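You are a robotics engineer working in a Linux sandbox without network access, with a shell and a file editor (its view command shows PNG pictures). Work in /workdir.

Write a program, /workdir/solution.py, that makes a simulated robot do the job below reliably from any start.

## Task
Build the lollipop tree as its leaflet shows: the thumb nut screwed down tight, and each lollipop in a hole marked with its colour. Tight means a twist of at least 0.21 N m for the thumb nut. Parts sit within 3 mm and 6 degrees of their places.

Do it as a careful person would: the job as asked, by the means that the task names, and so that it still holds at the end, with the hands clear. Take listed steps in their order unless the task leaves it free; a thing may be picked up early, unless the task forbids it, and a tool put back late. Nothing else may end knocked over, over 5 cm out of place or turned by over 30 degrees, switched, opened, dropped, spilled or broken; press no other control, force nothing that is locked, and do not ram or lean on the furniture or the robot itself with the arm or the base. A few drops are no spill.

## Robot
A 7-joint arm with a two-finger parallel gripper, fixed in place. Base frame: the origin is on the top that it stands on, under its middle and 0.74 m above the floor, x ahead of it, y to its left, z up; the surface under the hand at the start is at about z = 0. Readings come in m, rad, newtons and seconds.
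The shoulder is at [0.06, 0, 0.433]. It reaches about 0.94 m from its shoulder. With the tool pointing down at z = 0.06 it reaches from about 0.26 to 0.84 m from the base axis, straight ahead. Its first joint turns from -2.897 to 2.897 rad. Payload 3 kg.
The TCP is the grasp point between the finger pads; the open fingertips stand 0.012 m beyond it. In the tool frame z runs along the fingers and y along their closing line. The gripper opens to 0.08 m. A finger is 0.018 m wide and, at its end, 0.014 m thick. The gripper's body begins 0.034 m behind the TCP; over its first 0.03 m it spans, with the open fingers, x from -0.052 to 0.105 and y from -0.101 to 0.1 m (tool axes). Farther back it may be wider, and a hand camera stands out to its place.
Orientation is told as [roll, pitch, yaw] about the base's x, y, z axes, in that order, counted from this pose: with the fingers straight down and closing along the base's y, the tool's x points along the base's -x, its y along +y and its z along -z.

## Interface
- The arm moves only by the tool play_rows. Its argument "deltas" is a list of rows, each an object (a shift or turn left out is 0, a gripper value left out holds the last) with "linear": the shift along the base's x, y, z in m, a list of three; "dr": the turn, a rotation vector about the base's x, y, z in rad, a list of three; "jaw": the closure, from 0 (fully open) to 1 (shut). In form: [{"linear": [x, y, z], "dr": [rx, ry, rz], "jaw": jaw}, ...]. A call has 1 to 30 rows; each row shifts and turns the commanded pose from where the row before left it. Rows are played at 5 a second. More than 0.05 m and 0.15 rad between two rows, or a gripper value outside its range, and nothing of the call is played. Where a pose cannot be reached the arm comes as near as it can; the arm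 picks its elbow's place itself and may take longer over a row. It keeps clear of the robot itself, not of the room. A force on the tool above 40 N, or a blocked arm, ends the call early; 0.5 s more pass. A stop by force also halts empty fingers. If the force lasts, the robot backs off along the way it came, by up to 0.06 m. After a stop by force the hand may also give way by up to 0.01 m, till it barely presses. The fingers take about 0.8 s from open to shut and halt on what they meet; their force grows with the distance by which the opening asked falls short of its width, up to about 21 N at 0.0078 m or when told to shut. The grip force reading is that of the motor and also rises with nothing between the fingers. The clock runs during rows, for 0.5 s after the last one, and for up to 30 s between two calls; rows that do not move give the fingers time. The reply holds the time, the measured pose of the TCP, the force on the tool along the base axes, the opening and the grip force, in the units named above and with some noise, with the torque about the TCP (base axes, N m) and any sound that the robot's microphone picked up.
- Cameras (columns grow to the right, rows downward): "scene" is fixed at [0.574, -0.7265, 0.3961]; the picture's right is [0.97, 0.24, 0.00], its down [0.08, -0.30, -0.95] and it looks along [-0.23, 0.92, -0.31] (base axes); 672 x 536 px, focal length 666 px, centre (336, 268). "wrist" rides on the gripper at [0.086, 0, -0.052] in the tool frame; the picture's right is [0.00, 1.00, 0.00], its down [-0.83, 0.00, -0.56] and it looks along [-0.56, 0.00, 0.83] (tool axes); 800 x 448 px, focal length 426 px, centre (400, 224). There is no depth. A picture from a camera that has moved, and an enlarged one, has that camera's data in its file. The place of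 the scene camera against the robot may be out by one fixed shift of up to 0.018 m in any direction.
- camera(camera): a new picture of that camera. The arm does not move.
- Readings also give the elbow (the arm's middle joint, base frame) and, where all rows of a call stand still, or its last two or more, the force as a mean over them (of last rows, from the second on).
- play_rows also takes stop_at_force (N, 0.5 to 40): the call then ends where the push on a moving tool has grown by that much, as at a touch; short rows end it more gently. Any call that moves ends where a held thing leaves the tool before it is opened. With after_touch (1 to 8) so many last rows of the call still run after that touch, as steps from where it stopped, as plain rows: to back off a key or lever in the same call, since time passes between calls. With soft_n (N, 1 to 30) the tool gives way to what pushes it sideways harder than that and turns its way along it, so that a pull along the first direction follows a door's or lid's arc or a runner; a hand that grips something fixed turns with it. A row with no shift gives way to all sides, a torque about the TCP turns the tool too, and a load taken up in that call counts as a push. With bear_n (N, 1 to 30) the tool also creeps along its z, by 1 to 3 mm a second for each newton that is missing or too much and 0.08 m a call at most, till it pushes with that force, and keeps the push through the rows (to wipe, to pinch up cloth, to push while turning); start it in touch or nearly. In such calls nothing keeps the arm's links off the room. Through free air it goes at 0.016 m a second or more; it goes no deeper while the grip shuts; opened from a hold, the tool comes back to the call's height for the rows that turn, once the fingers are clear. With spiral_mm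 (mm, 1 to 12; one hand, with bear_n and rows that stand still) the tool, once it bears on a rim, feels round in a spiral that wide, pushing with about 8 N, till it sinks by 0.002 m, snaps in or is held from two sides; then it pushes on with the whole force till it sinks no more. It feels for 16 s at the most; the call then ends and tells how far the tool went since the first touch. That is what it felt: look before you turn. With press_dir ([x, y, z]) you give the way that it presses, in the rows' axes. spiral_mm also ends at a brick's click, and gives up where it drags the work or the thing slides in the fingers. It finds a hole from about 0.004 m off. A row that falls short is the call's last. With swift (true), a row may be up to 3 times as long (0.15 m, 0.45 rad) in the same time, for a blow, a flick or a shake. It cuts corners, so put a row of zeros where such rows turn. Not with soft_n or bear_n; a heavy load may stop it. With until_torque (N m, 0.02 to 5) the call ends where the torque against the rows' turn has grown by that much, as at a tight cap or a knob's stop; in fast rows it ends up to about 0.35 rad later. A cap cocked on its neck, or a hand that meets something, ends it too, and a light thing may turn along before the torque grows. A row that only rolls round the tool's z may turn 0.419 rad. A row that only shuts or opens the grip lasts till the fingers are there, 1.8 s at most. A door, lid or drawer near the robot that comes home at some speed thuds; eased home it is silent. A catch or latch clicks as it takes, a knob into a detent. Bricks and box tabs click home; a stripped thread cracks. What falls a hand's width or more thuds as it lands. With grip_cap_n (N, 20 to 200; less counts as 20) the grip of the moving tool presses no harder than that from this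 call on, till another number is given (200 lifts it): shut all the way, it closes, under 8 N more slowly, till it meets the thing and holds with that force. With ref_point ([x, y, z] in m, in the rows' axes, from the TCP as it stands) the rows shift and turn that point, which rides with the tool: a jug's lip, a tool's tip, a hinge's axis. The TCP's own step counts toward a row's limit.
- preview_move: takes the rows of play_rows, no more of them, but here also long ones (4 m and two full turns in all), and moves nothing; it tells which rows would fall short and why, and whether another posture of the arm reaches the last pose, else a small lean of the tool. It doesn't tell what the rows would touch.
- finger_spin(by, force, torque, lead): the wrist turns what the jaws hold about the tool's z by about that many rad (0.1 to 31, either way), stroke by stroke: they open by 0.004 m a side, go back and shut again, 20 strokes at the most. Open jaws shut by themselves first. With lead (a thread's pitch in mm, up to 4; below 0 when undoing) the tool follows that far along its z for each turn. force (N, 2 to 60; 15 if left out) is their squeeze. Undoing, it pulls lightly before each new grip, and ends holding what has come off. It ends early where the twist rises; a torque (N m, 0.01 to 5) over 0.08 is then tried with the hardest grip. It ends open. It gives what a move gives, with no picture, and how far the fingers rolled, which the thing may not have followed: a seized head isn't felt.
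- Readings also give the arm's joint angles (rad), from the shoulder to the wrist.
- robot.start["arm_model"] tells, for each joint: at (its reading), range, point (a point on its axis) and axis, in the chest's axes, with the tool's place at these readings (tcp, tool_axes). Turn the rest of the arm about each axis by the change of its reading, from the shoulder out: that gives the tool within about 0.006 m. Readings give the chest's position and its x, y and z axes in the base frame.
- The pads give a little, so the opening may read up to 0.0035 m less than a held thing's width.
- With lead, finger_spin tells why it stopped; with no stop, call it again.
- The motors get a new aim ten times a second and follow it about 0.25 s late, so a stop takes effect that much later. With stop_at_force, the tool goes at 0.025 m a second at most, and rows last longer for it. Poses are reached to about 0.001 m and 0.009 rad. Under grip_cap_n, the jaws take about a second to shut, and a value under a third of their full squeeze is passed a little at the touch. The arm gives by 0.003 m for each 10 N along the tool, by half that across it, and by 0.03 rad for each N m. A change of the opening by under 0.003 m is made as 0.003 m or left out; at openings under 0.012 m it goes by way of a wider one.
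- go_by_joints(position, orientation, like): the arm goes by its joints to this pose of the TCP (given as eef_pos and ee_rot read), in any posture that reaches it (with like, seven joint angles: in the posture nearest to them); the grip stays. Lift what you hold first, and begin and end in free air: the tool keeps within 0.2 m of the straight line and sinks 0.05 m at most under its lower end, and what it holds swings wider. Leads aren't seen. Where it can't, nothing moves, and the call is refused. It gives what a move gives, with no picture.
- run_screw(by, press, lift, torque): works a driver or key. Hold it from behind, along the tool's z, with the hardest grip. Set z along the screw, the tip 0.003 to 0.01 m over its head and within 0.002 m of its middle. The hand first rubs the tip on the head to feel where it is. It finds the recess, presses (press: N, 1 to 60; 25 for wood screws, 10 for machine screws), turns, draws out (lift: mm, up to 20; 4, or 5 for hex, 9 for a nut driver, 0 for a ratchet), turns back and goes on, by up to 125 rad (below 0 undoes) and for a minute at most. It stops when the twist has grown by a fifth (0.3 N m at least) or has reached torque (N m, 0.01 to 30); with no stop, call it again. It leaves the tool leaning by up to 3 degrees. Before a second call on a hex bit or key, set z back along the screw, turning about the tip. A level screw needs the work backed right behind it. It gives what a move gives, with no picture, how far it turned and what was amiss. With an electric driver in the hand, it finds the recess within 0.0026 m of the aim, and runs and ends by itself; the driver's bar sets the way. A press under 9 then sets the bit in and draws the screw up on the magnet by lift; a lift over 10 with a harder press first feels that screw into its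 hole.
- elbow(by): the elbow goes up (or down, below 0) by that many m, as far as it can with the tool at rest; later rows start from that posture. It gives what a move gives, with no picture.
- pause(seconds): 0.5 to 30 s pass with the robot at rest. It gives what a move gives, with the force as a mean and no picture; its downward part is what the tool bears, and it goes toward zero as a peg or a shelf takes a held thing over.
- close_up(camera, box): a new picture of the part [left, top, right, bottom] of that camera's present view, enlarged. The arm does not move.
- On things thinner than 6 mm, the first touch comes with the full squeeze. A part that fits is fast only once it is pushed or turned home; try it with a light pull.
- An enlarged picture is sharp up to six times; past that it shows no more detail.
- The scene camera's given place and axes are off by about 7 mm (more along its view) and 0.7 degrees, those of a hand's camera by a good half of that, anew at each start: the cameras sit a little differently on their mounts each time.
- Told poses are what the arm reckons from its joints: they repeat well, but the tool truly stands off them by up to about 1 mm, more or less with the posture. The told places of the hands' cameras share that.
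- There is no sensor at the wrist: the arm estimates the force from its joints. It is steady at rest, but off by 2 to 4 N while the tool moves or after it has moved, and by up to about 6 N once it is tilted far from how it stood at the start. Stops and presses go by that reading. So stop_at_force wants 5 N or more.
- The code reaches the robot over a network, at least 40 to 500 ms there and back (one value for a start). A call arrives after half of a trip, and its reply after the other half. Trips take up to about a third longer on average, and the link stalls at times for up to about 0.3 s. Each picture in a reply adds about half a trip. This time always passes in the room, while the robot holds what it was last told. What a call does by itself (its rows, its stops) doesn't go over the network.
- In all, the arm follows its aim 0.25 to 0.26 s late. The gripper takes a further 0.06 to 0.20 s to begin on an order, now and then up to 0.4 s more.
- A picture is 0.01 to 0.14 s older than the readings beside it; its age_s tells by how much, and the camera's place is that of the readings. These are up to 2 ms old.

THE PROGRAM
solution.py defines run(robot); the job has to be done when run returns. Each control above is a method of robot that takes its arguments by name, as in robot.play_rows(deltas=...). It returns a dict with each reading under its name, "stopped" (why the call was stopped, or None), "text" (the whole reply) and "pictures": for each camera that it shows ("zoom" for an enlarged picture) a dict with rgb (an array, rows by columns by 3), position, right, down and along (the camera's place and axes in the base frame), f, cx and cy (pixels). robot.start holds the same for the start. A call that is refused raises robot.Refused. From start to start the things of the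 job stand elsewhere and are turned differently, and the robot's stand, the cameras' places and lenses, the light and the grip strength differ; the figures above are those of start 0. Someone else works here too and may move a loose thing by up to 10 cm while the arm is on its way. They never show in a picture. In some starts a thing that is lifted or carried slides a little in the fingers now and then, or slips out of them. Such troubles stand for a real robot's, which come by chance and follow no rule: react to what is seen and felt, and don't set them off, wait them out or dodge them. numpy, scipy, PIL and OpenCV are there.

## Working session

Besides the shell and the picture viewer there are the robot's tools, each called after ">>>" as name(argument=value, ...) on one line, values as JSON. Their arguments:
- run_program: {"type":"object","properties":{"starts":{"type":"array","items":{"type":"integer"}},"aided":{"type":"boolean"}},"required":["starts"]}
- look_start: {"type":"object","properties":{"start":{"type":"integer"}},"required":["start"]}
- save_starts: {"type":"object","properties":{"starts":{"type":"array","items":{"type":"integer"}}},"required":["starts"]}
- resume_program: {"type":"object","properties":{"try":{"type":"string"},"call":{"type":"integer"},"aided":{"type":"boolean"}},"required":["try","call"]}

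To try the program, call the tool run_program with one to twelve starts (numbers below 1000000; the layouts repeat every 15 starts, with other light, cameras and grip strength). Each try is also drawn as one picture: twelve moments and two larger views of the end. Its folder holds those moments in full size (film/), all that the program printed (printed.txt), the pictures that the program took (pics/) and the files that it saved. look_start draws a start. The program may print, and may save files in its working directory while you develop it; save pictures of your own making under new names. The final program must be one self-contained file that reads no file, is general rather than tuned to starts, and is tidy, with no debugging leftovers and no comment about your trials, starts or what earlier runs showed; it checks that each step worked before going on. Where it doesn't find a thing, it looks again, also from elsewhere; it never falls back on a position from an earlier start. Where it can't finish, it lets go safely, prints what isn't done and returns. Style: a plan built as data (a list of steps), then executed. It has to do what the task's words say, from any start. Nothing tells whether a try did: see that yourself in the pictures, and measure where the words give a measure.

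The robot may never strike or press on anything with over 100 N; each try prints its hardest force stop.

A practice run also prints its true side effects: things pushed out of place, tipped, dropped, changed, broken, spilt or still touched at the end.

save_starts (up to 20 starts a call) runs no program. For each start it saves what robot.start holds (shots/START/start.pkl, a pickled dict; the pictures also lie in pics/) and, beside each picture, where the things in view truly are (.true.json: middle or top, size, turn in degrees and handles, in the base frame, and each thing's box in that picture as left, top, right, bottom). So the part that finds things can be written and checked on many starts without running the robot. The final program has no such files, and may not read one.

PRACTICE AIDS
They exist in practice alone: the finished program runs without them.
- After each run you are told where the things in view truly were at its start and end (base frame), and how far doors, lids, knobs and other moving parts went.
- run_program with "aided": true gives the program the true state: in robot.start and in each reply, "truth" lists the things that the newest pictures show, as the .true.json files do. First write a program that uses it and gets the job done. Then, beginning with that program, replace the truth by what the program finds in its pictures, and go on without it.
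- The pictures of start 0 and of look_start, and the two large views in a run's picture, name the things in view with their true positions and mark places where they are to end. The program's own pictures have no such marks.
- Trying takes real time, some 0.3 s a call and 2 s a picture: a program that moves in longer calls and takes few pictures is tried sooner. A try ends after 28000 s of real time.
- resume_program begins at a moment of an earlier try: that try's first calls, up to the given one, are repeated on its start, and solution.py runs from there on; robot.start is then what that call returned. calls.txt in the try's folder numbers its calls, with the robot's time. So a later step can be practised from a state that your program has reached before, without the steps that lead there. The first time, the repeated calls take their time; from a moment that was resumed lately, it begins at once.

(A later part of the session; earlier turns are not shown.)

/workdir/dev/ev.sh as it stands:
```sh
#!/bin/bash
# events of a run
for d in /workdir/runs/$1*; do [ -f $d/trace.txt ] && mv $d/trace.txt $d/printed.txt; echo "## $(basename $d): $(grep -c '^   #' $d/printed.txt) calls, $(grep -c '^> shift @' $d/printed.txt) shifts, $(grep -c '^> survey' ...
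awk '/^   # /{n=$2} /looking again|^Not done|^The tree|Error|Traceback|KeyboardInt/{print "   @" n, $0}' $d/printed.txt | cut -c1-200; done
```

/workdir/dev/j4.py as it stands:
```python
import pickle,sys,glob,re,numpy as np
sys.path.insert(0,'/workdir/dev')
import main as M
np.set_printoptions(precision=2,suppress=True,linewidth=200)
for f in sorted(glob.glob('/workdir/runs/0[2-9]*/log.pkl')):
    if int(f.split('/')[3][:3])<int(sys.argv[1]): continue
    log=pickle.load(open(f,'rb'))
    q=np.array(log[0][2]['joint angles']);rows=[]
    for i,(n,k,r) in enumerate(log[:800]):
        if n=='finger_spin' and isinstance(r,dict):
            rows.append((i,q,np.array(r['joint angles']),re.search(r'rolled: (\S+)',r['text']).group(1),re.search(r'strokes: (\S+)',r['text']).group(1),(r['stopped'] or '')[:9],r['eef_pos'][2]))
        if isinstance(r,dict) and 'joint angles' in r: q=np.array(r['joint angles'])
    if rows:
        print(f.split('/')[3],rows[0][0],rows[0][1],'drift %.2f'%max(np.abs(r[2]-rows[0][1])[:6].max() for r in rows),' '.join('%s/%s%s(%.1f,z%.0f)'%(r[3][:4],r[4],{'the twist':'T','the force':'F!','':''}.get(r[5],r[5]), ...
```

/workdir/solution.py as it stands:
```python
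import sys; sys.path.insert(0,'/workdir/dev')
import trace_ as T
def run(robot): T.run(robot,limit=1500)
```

>>> run_program(starts=[109,124,105,114,134,102])

```text
start 109: the program ran to its end; ended at 1378 s after 610 calls; force stops 0; side effects: none; picture: runs/042_start109/film.png
truly, at the start (base frame, m): lollipop tree foot middle [0.385, -0.06, 0.079], turned -135.0 degrees; large tier middle [0.476, 0.154, 0.03], turned -144.0 degrees; small tier middle [0.217, -0.083, 0.025], turned -134.0 degrees; red lollipop middle [0.339, -0.16, 0.008], turned -109.0 degrees; yellow lollipop middle [0.834, -0.035, 0.008], turned -150.0 degrees; red lollipop middle [0.089, -0.371, 0.009], turned -42.0 degrees; yellow lollipop middle [0.51, -0.188, 0.008], turned 69.0 degrees; red lollipop middle [0.312, 0.071, 0.008], turned -175.0 degrees; yellow lollipop middle [0.523, -0.109, 0.008], turned 56.0 degrees; red lollipop middle [0.762, -0.048, 0.008], turned 137.0 degrees; yellow lollipop middle [0.422, -0.224, 0.008], turned -148.0 degrees; green lollipop middle [0.045, -0.165, 0.009], turned -161.0 degrees; green lollipop middle [0.277, 0.006, 0.008], turned -142.0 degrees; green lollipop middle [0.126, -0.217, 0.008], turned -48.0 degrees; green lollipop middle [0.658, -0.032, 0.008], turned -7.0 degrees; thumb nut middle [0.391, -0.482, 0.013], turned -132.0 degrees
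truly, at the end (base frame, m): lollipop tree foot middle [0.436, -0.029, 0.079], turned -135.0 degrees; large tier middle [0.436, -0.029, 0.065], turned -45.0 degrees; small tier middle [0.436, -0.029, 0.12], turned -135.0 degrees; red lollipop middle [0.38, 0.026, 0.085], turned -70.0 degrees; yellow lollipop middle [0.362, -0.029, 0.085], turned 76.0 degrees; red lollipop middle [0.493, 0.024, 0.085], turned -158.0 degrees; yellow lollipop middle [0.438, -0.108, 0.085], turned -53.0 degrees; red lollipop middle [0.382, -0.086, 0.085], turned -120.0 degrees; yellow lollipop middle [0.438, 0.047, 0.085], turned 90.0 degrees; red lollipop middle [0.492, -0.085, 0.085], turned -83.0 degrees; yellow lollipop middle [0.513, -0.032, 0.085], turned 0.0 degrees; green lollipop middle [0.476, -0.031, 0.145], turned 68.0 degrees; green lollipop middle [0.436, 0.009, 0.145], turned -34.0 degrees; green lollipop middle [0.437, -0.069, 0.145], turned -45.0 degrees; green lollipop middle [0.4, -0.031, 0.145], turned -53.0 degrees; thumb nut middle [0.436, -0.029, 0.158], turned -38.0 degrees
The tree is built.

start 124: the program ran to its end; ended at 1338 s after 576 calls; force stops 0; side effects: none; picture: runs/042_start124/film.png
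truly, at the start (base frame, m): lollipop tree foot middle [0.385, -0.06, 0.079], turned -135.0 degrees; large tier middle [0.476, 0.154, 0.03], turned -144.0 degrees; small tier middle [0.217, -0.083, 0.025], turned -134.0 degrees; red lollipop middle [0.339, -0.16, 0.008], turned -109.0 degrees; yellow lollipop middle [0.834, -0.035, 0.008], turned -150.0 degrees; red lollipop middle [0.089, -0.371, 0.009], turned -42.0 degrees; yellow lollipop middle [0.51, -0.187, 0.008], turned 69.0 degrees; yellow lollipop middle [0.523, -0.109, 0.008], turned 56.0 degrees; red lollipop middle [0.762, -0.048, 0.008], turned 137.0 degrees; yellow lollipop middle [0.422, -0.224, 0.008], turned -148.0 degrees; green lollipop middle [0.045, -0.165, 0.009], turned -161.0 degrees; green lollipop middle [0.126, -0.217, 0.008], turned -48.0 degrees; green lollipop middle [0.658, -0.031, 0.008], turned -7.0 degrees; thumb nut middle [0.391, -0.482, 0.013], turned -132.0 degrees; long lollipop block middle [0.63, 0.063, 0.014], turned -144.0 degrees; lollipop tree leaflet middle [0.6, -0.275, 0.133], turned -135.0 degrees
truly, at the end (base frame, m): lollipop tree foot middle [0.437, -0.03, 0.079], turned -136.0 degrees; large tier middle [0.437, -0.03, 0.065], turned -45.0 degrees; small tier middle [0.437, -0.03, 0.12], turned -135.0 degrees; red lollipop middle [0.382, 0.026, 0.085], turned 132.0 degrees; yellow lollipop middle [0.358, -0.03, 0.085], turned 75.0 degrees; red lollipop middle [0.494, 0.023, 0.085], turned -158.0 degrees; yellow lollipop middle [0.515, -0.029, 0.085], turned -7.0 degrees; red lollipop middle [0.381, -0.086, 0.085], turned -120.0 degrees; yellow lollipop middle [0.436, 0.048, 0.085], turned 97.0 degrees; red lollipop middle [0.492, -0.087, 0.085], turned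 -82.0 degrees; yellow lollipop middle [0.437, -0.108, 0.085], turned -53.0 degrees; green lollipop middle [0.478, -0.03, 0.145], turned -13.0 degrees; green lollipop middle [0.439, 0.006, 0.145], turned -36.0 degrees; green lollipop middle [0.438, -0.07, 0.145], turned -53.0 degrees; green lollipop middle [0.397, -0.031, 0.145], turned -157.0 degrees; thumb nut middle [0.437, -0.03, 0.158], turned -40.0 degrees
The tree is built.

start 105: the program ran to its end; ended at 1384 s after 539 calls; force stops 0; side effects: none; picture: runs/042_start105/film.png
truly, at the start (base frame, m): lollipop tree foot middle [0.272, 0.173, 0.079], turned -45.0 degrees; large tier middle [0.064, 0.315, 0.03], turned -45.0 degrees; small tier middle [0.203, -0.059, 0.025], turned -157.0 degrees; red lollipop middle [0.632, -0.08, 0.008], turned 28.0 degrees; yellow lollipop middle [0.344, 0.286, 0.008], turned -159.0 degrees; red lollipop middle [0.345, -0.156, 0.008], turned -81.0 degrees; yellow lollipop middle [0.51, -0.15, 0.008], turned 44.0 degrees; red lollipop middle [0.394, 0.211, 0.008], turned 43.0 degrees; yellow lollipop middle [0.489, 0.144, 0.008], turned 15.0 degrees; red lollipop middle [0.177, 0.521, 0.008], turned -8.0 degrees; yellow lollipop middle [0.349, -0.064, 0.008], turned 78.0 degrees; green lollipop middle [0.677, 0.106, 0.008], turned -80.0 degrees; green lollipop middle [0.442, -0.105, 0.008], turned -7.0 degrees; green lollipop middle [0.56, 0.087, 0.008], turned 175.0 degrees; green lollipop middle [0.484, 0.208, 0.011], turned -75.0 degrees; thumb nut middle [0.262, 0.029, 0.013], turned 29.0 degrees
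truly, at the end (base frame, m): lollipop tree foot middle [0.37, 0.184, 0.079], turned -60.0 degrees; large tier middle [0.37, 0.185, 0.065], turned -150.0 degrees; small tier middle [0.37, 0.185, 0.12], turned 120.0 degrees; red lollipop middle [0.439, 0.223, 0.085], turned -31.0 degrees; yellow lollipop middle [0.391, 0.259, 0.085], turned 45.0 degrees; red lollipop middle [0.411, 0.116, 0.085], turned -45.0 degrees; yellow lollipop middle [0.443, 0.167, 0.085], turned -53.0 degrees; red lollipop middle [0.331, 0.254, 0.085], turned 82.0 degrees; yellow lollipop middle [0.351, 0.108, 0.085], turned -68.0 degrees; red lollipop middle [0.303, 0.144, 0.085], turned -90.0 degrees; yellow lollipop middle [0.294, 0.204, 0.085], turned 128.0 degrees; green lollipop middle [0.381, 0.223, 0.145], turned 83.0 degrees; green lollipop middle [0.336, 0.193, 0.145], turned 7.0 degrees; green lollipop middle [0.407, 0.175, 0.145], turned 0.0 degrees; green lollipop middle [0.361, 0.146, 0.145], turned -91.0 degrees; thumb nut middle [0.37, 0.184, 0.158], turned 95.0 degrees
The tree is built.

start 114: the program ran to its end; ended at 1167 s after 531 calls; force stops 0; side effects: none; picture: runs/042_start114/film.png
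truly, at the start (base frame, m): lollipop tree foot middle [0.303, -0.22, 0.079], turned 81.0 degrees; large tier middle [0.25, -0.03, 0.03], turned -91.0 degrees; small tier middle [0.113, -0.38, 0.025], turned 77.0 degrees; red lollipop middle [0.363, -0.65, 0.008], turned -84.0 degrees; yellow lollipop middle [0.476, 0.134, 0.008], turned 55.0 degrees; red lollipop middle [0.491, -0.396, 0.009], turned -50.0 degrees; yellow lollipop middle [0.479, -0.22, 0.008], turned -36.0 degrees; red lollipop middle [0.094, -0.248, 0.008], turned -175.0 degrees; yellow lollipop middle [0.198, -0.185, 0.008], turned -107.0 degrees; red lollipop middle [0.35, 0.12, 0.009], turned -136.0 degrees; yellow lollipop middle [0.411, -0.323, 0.008], turned -95.0 degrees; green lollipop middle [0.492, -0.451, 0.047], turned -25.0 degrees; green lollipop middle [0.223, -0.585, 0.009], turned -95.0 degrees; green lollipop middle [0.24, -0.332, 0.008], turned -48.0 degrees; green lollipop middle [0.408, -0.264, 0.008], turned -70.0 degrees; thumb nut middle [0.098, -0.524, 0.013], turned -156.0 degrees
truly, at the end (base frame, m): lollipop tree foot middle [0.344, -0.263, 0.079], turned 81.0 degrees; large tier middle [0.345, -0.263, 0.065], turned 171.0 degrees; small tier middle [0.345, -0.263, 0.12], turned 81.0 degrees; red lollipop middle [0.422, -0.277, 0.085], turned -30.0 degrees; yellow lollipop middle [0.389, -0.327, 0.085], turned -67.0 degrees; red lollipop middle [0.357, -0.185, 0.085], turned 87.0 degrees; yellow lollipop middle [0.284, -0.309, 0.085], turned -105.0 degrees; red lollipop middle [0.269, -0.253, 0.085], turned -150.0 degrees; yellow lollipop middle [0.3, -0.202, 0.085], turned 150.0 degrees; red lollipop middle [0.333, -0.342, 0.085], turned 111.0 degrees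; yellow lollipop middle [0.408, -0.216, 0.085], turned 75.0 degrees; green lollipop middle [0.367, -0.294, 0.145], turned -76.0 degrees; green lollipop middle [0.378, -0.241, 0.145], turned -1.0 degrees; green lollipop middle [0.315, -0.288, 0.145], turned -127.0 degrees; green lollipop middle [0.323, -0.235, 0.145], turned -73.0 degrees; thumb nut middle [0.344, -0.263, 0.158], turned 33.0 degrees
The tree is built.

start 134: the program ran to its end; ended at 1164 s after 616 calls; force stops 0; side effects: none; picture: runs/042_start134/film.png
truly, at the start (base frame, m): lollipop tree foot middle [0.354, 0.098, 0.079], turned -25.0 degrees; large tier middle [0.498, 0.265, 0.03], turned -145.0 degrees; small tier middle [0.222, -0.05, 0.025], turned 20.0 degrees; red lollipop middle [0.278, -0.288, 0.052], turned -17.0 degrees; yellow lollipop middle [0.795, 0.243, 0.008], turned 46.0 degrees; red lollipop middle [0.435, -0.26, 0.008], turned -124.0 degrees; yellow lollipop middle [0.381, -0.362, 0.008], turned -103.0 degrees; red lollipop middle [0.507, -0.146, 0.008], turned -120.0 degrees; yellow lollipop middle [0.488, -0.174, 0.008], turned -107.0 degrees; red lollipop middle [0.795, 0.065, 0.008], turned -12.0 degrees; yellow lollipop middle [0.334, -0.424, 0.008], turned 155.0 degrees; green lollipop middle [0.446, -0.067, 0.008], turned -11.0 degrees; green lollipop middle [0.118, -0.197, 0.008], turned -62.0 degrees; green lollipop middle [0.524, 0.019, 0.008], turned 26.0 degrees; green lollipop middle [0.591, -0.07, 0.008], turned -36.0 degrees; thumb nut middle [0.384, -0.286, 0.013], turned 123.0 degrees
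truly, at the end (base frame, m): lollipop tree foot middle [0.454, 0.099, 0.079], turned -25.0 degrees; large tier middle [0.454, 0.098, 0.065], turned 155.0 degrees; small tier middle [0.454, 0.099, 0.12], turned -25.0 degrees; red lollipop middle [0.382, 0.132, 0.085], turned 172.0 degrees; yellow lollipop middle [0.382, 0.073, 0.085], turned -119.0 degrees; red lollipop middle [0.423, 0.03, 0.085], turned -119.0 degrees; yellow lollipop middle [0.48, 0.026, 0.085], turned -59.0 degrees; red lollipop middle [0.525, 0.065, 0.085], turned -22.0 degrees; yellow lollipop middle [0.526, 0.125, 0.085], turned 15.0 degrees; red lollipop middle [0.487, 0.171, 0.085], turned 75.0 degrees; yellow lollipop middle [0.427, 0.173, 0.085], turned 75.0 degrees; green lollipop middle [0.467, 0.063, 0.145], turned -37.0 degrees; green lollipop middle [0.492, 0.113, 0.145], turned 58.0 degrees; green lollipop middle [0.419, 0.083, 0.145], turned 0.0 degrees; green lollipop middle [0.442, 0.137, 0.145], turned -107.0 degrees; thumb nut middle [0.454, 0.099, 0.158], turned -92.0 degrees
The tree is built.

start 102: the program ran to its end; ended at 1189 s after 543 calls; force stops 0; side effects: none; picture: runs/042_start102/film.png
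truly, at the start (base frame, m): lollipop tree foot middle [0.292, -0.161, 0.079], turned -95.0 degrees; large tier middle [0.247, 0.035, 0.03], turned -94.0 degrees; small tier middle [0.112, -0.295, 0.025], turned 31.0 degrees; red lollipop middle [0.188, -0.542, 0.008], turned -92.0 degrees; yellow lollipop middle [0.491, 0.063, 0.008], turned 152.0 degrees; red lollipop middle [0.27, -0.307, 0.008], turned -31.0 degrees; yellow lollipop middle [0.491, -0.314, 0.008], turned -29.0 degrees; red lollipop middle [0.452, -0.083, 0.008], turned 144.0 degrees; yellow lollipop middle [0.425, -0.288, 0.008], turned -105.0 degrees; red lollipop middle [0.486, -0.184, 0.008], turned -66.0 degrees; yellow lollipop middle [0.449, -0.337, 0.008], turned 29.0 degrees; green lollipop middle [0.169, -0.431, 0.008], turned -165.0 degrees; green lollipop middle [0.477, -0.13, 0.008], turned 19.0 degrees; green lollipop middle [0.41, -0.179, 0.008], turned 37.0 degrees; green lollipop middle [0.383, 0.217, 0.009], turned -142.0 degrees; thumb nut middle [0.482, -0.472, 0.013], turned -169.0 degrees
truly, at the end (base frame, m): lollipop tree foot middle [0.368, -0.221, 0.079], turned -95.0 degrees; large tier middle [0.368, -0.22, 0.065], turned 175.0 degrees; small tier middle [0.368, -0.22, 0.12], turned -5.0 degrees; red lollipop middle [0.289, -0.214, 0.085], turned -150.0 degrees; yellow lollipop middle [0.417, -0.28, 0.085], turned 18.0 degrees; red lollipop middle [0.446, -0.229, 0.085], turned -45.0 degrees; yellow lollipop middle [0.32, -0.161, 0.085], turned 128.0 degrees; red lollipop middle [0.362, -0.295, 0.085], turned -120.0 degrees; yellow lollipop middle [0.429, -0.169, 0.085], turned 68.0 degrees; red lollipop middle [0.376, -0.141, 0.085], turned 75.0 degrees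; yellow lollipop middle [0.31, -0.269, 0.085], turned -180.0 degrees; green lollipop middle [0.394, -0.251, 0.145], turned -46.0 degrees; green lollipop middle [0.344, -0.193, 0.145], turned -98.0 degrees; green lollipop middle [0.34, -0.247, 0.145], turned -120.0 degrees; green lollipop middle [0.4, -0.194, 0.145], turned 46.0 degrees; thumb nut middle [0.368, -0.221, 0.158], turned -105.0 degrees
The tree is built.
```

```bash
cd /workdir/dev; export OMP_NUM_THREADS=1 OPENBLAS_NUM_THREADS=1; ./ev.sh 042; grep -h "camera \[" ../runs/042_*/printed.txt | uniq; python3 j4.py 42 | cut -c1-200; tail -n 22 ../runs/042_start105/printed.txt
```

```text
## 042_start102: 543 calls, 8 shifts, 3 surveys, 1 misses
   @488 yellow lollipop 4 in its hole: the yellow lollipop is not where it was; looking again
   @543 The tree is built.
## 042_start105: 539 calls, 8 shifts, 2 surveys, 1 misses
   @539 The tree is built.
## 042_start109: 610 calls, 10 shifts, 4 surveys, 5 misses
   @112 room round the foot: the red lollipop is not where it was; looking again
   @357 green lollipop 4 in its hole: the green lollipop is not where it was; looking again
   @610 The tree is built.
## 042_start114: 531 calls, 7 shifts, 4 surveys, 2 misses
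   @50 room round the foot: there is no way to get there; looking again
   @343 red lollipop 2 in its hole: the red lollipop is not where it was; looking again
   @531 The tree is built.
## 042_start124: 576 calls, 10 shifts, 3 surveys, 2 misses
   @395 red lollipop 3 in its hole: the red lollipop is not where it was; looking again
   @576 The tree is built.
## 042_start134: 616 calls, 7 shifts, 4 surveys, 11 misses
   @152 room round the foot: the green lollipop is not where it was; looking again
   @616 The tree is built.
      camera [ 1.64   -1.4894  0.9373] [4.7569 2.7011 4.9859] -0.6959887435872304 [ 0.1321  0.9796 -0.1557 -0.5631 -0.8958 -0.4411  0.3437]
      camera [ 0.3794 -2.3157 -8.5038] [ 2.1378 -8.8173 -2.046 ] -1.2814055421362058 [-0.0529 -0.3782  4.3121  1.6076 -0.5954 -0.4378  0.2433]
      camera [-0.9883 -1.062  -1.025 ] [ 1.9902 -5.4718 -2.3877] -0.593221681021738 [-0.1928 -5.5759 -1.3024  4.7262  4.5224 -6.0493  0.0883]
      camera [ 2.7947  0.6462 -5.328 ] [ 5.5168  5.7628 -0.1747] -1.1240858550441906 [ 0.0653 -0.1764 -1.738  -0.9681 -0.2177  0.6346 -0.5325]
      camera [-1.2209  5.776  -0.7997] [-4.9722 -2.459  -7.4265] -0.560484012869321 [-0.094  -0.2813  0.1429  0.2744 -0.3853  0.0998 -0.6667]
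      camera [ 1.4869 -3.5049 -2.0361] [ 7.4385  4.1548 -5.7463] -1.0093471954187132 [-0.1908  0.776  -0.2016  0.4345  0.7148 -0.8694 -0.7367]
042_start102 214 [-0.77  0.15  0.12  2.78 -0.1   0.22 -1.77] drift 0.72 15.6/6(0.9,z166) 15.6/6(0.9,z163) 6.23/4T(0.3,z161) 0.03/2T(-1.6,z160) 0.01/2T(-1.6,z160)
042_start105 201 [ 0.18  0.12  0.3   2.83 -0.2   0.2  -1.58] drift 0.98 15.6/6(1.1,z170) 15.6/6(1.2,z167) 6.49/4T(0.5,z166) 0.03/2T(-1.4,z167) 0.29/2T(-1.3,z166)
042_start109 249 [-0.24  0.15  0.14  2.78 -0.12  0.22 -1.74] drift 0.74 15.6/6(1.0,z168) 15.6/6(1.0,z170) 6.23/4T(0.4,z169) 0.03/2T(-1.6,z169) 0.03/2T(-1.7,z169)
042_start114 203 [-0.94  0.16  0.16  2.76 -0.14  0.22 -1.69] drift 0.87 15.6/6(1.0,z165) 15.6/6(0.9,z163) 6.21/4T(0.2,z161) 0.03/2T(-1.6,z161) 0.01/2T(-1.6,z161)
042_start124 216 [-0.21  0.15  0.11  2.78 -0.07  0.21 -1.77] drift 0.72 15.6/6(1.0,z166) 15.6/6(0.9,z162) 6.23/4T(0.5,z161) 0.03/2T(-1.6,z161) 0.01/2T(-1.6,z161)
042_start134 229 [-0.07  0.2   0.27  2.69 -0.21  0.27 -1.53] drift 0.74 15.6/6(1.1,z166) 15.6/6(1.1,z163) 6.49/4T(0.6,z161) 0.03/2T(-1.3,z161) 0.01/2T(-1.4,z161)
< survey  5.9s
      camera [ 0.3794 -2.3157 -8.5038] [ 2.1378 -8.8173 -2.046 ] -1.2814055421362058 [-0.0529 -0.3782  4.3121  1.6076 -0.5954 -0.4378  0.2433]
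      foot [0.3691 0.1858 0.    ] yaw30.3 tilt0.0
      large tier [0.3691 0.1858 0.035 ] yaw30.3 tilt0.0
      small tier [0.3691 0.1858 0.095 ] yaw30.3 tilt0.0
      wide block [0.491  0.0396 0.    ] yaw-44.8 tilt0.0
      long block [0.2106 0.4117 0.    ] yaw-45.3 tilt0.0
      red [0.4395 0.2239 0.119 ]>[-0.049  0.01  -0.999]
      yellow [0.3904 0.2596 0.119 ]>[-0.022  0.008 -1.   ]
      red [0.33   0.2565 0.119 ]>[ 0.003 -0.053 -0.999]
      yellow [0.2905 0.2036 0.119 ]>[ 0.051  0.021 -0.998]
      red [0.3025 0.1428 0.119 ]>[ 0.001  0.051 -0.999]
      yellow [0.3497 0.1071 0.119 ]>[-0.002  0.052 -0.999]
      red [0.4111 0.1157 0.119 ]>[-0.04   0.045 -0.998]
      yellow [0.4404 0.1686 0.119 ]>[ 0.039 -0.029 -0.999]
      green [0.3814 0.2257 0.179 ]>[-0.033 -0.039 -0.999]
      green [0.337  0.1929 0.179 ]>[-0.057  0.031 -0.998]
      green [0.3609 0.1447 0.179 ]>[-0.018  0.054 -0.998]
      green [0.4059 0.1756 0.179 ]>[-0.     0.007 -1.   ]
      nut [0.3691 0.1858 0.1432] yaw0.0 tilt0.0
> abandon @539
The tree is built.
```

View /workdir/runs/042_start105/film.png

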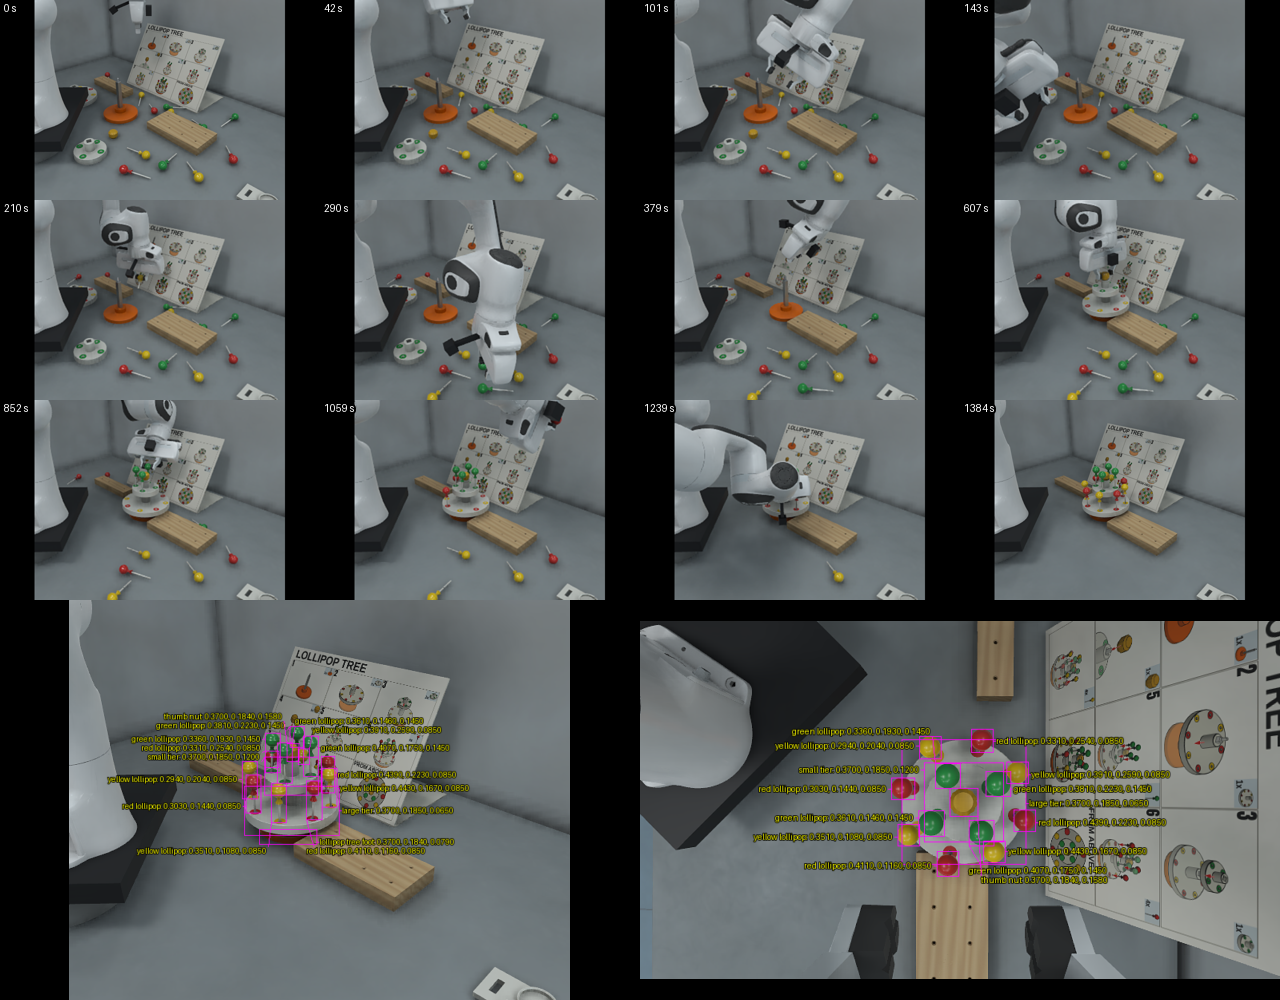

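```bash
cd /workdir; ls; ls dev | head -80; cat dev/build.sh; wc -l src/*.py dev/main.py solution.py; ls runs | tail -12
```

```text
dev
pics
runs
shots
solution.py
src
start0
__pycache__
at.sh
bench0.pkl
bench1.pkl
bench10.pkl
bench11.pkl
bench12.pkl
bench13.pkl
bench14.pkl
bench2.pkl
bench3.pkl
bench4.pkl
bench5.pkl
bench6.pkl
bench7.pkl
bench8.pkl
bench9.pkl
build.sh
c1.py
c2.py
c3.py
c4.py
c5.py
c6.py
c7.py
c8.py
col.py
dbg.py
ev.sh
exp_first.py
exp_nut.py
exp_pull.py
exp_turn.py
fake.py
feas.py
feas2.py
g1.py
g2.py
g3.py
g4.py
g5.py
g6.py
g7.py
g8.py
g9.py
good_038.py
good_041.py
h.py
held.py
j1.py
j2.py
j3.py
j4.py
j5.py
kin.py
kin0.py
ld.py
lint.py
m1.py
m2.py
m3.py
m4.py
m5.py
m_scene0.png
m_scene1.png
m_scene2.png
m_wrist0.png
m_wrist1.png
m_wrist2.png
main.py
maps.png
maps.py
mont.py
off.py
ov.py
own.py
pr.sh
s1.py
s2.py
s3.py
#!/bin/bash
python3 - <<'E'
import glob,re
s='\n\n\n'.join(open(f).read().strip('\n') for f in sorted(glob.glob('/workdir/src/[a-z]_*.py')))+'\n'
s=re.sub(r'\n{4,}','\n\n\n',s)
open('/workdir/dev/main.py','w').write(s)
E
   138 src/a_head.py
   407 src/b_arm.py
   107 src/c_robot.py
   209 src/d_sight.py
   369 src/e_things.py
   356 src/f_find.py
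   206 src/g_bench.py
   388 src/h_plan.py
   192 src/i_hand.py
   333 src/j_steps.py
  2703 dev/main.py
     3 solution.py
  5411 total
041_start103
041_start109
041_start119
041_start90
041_start94
041_start99
042_start102
042_start105
042_start109
042_start114
042_start124
042_start134
```

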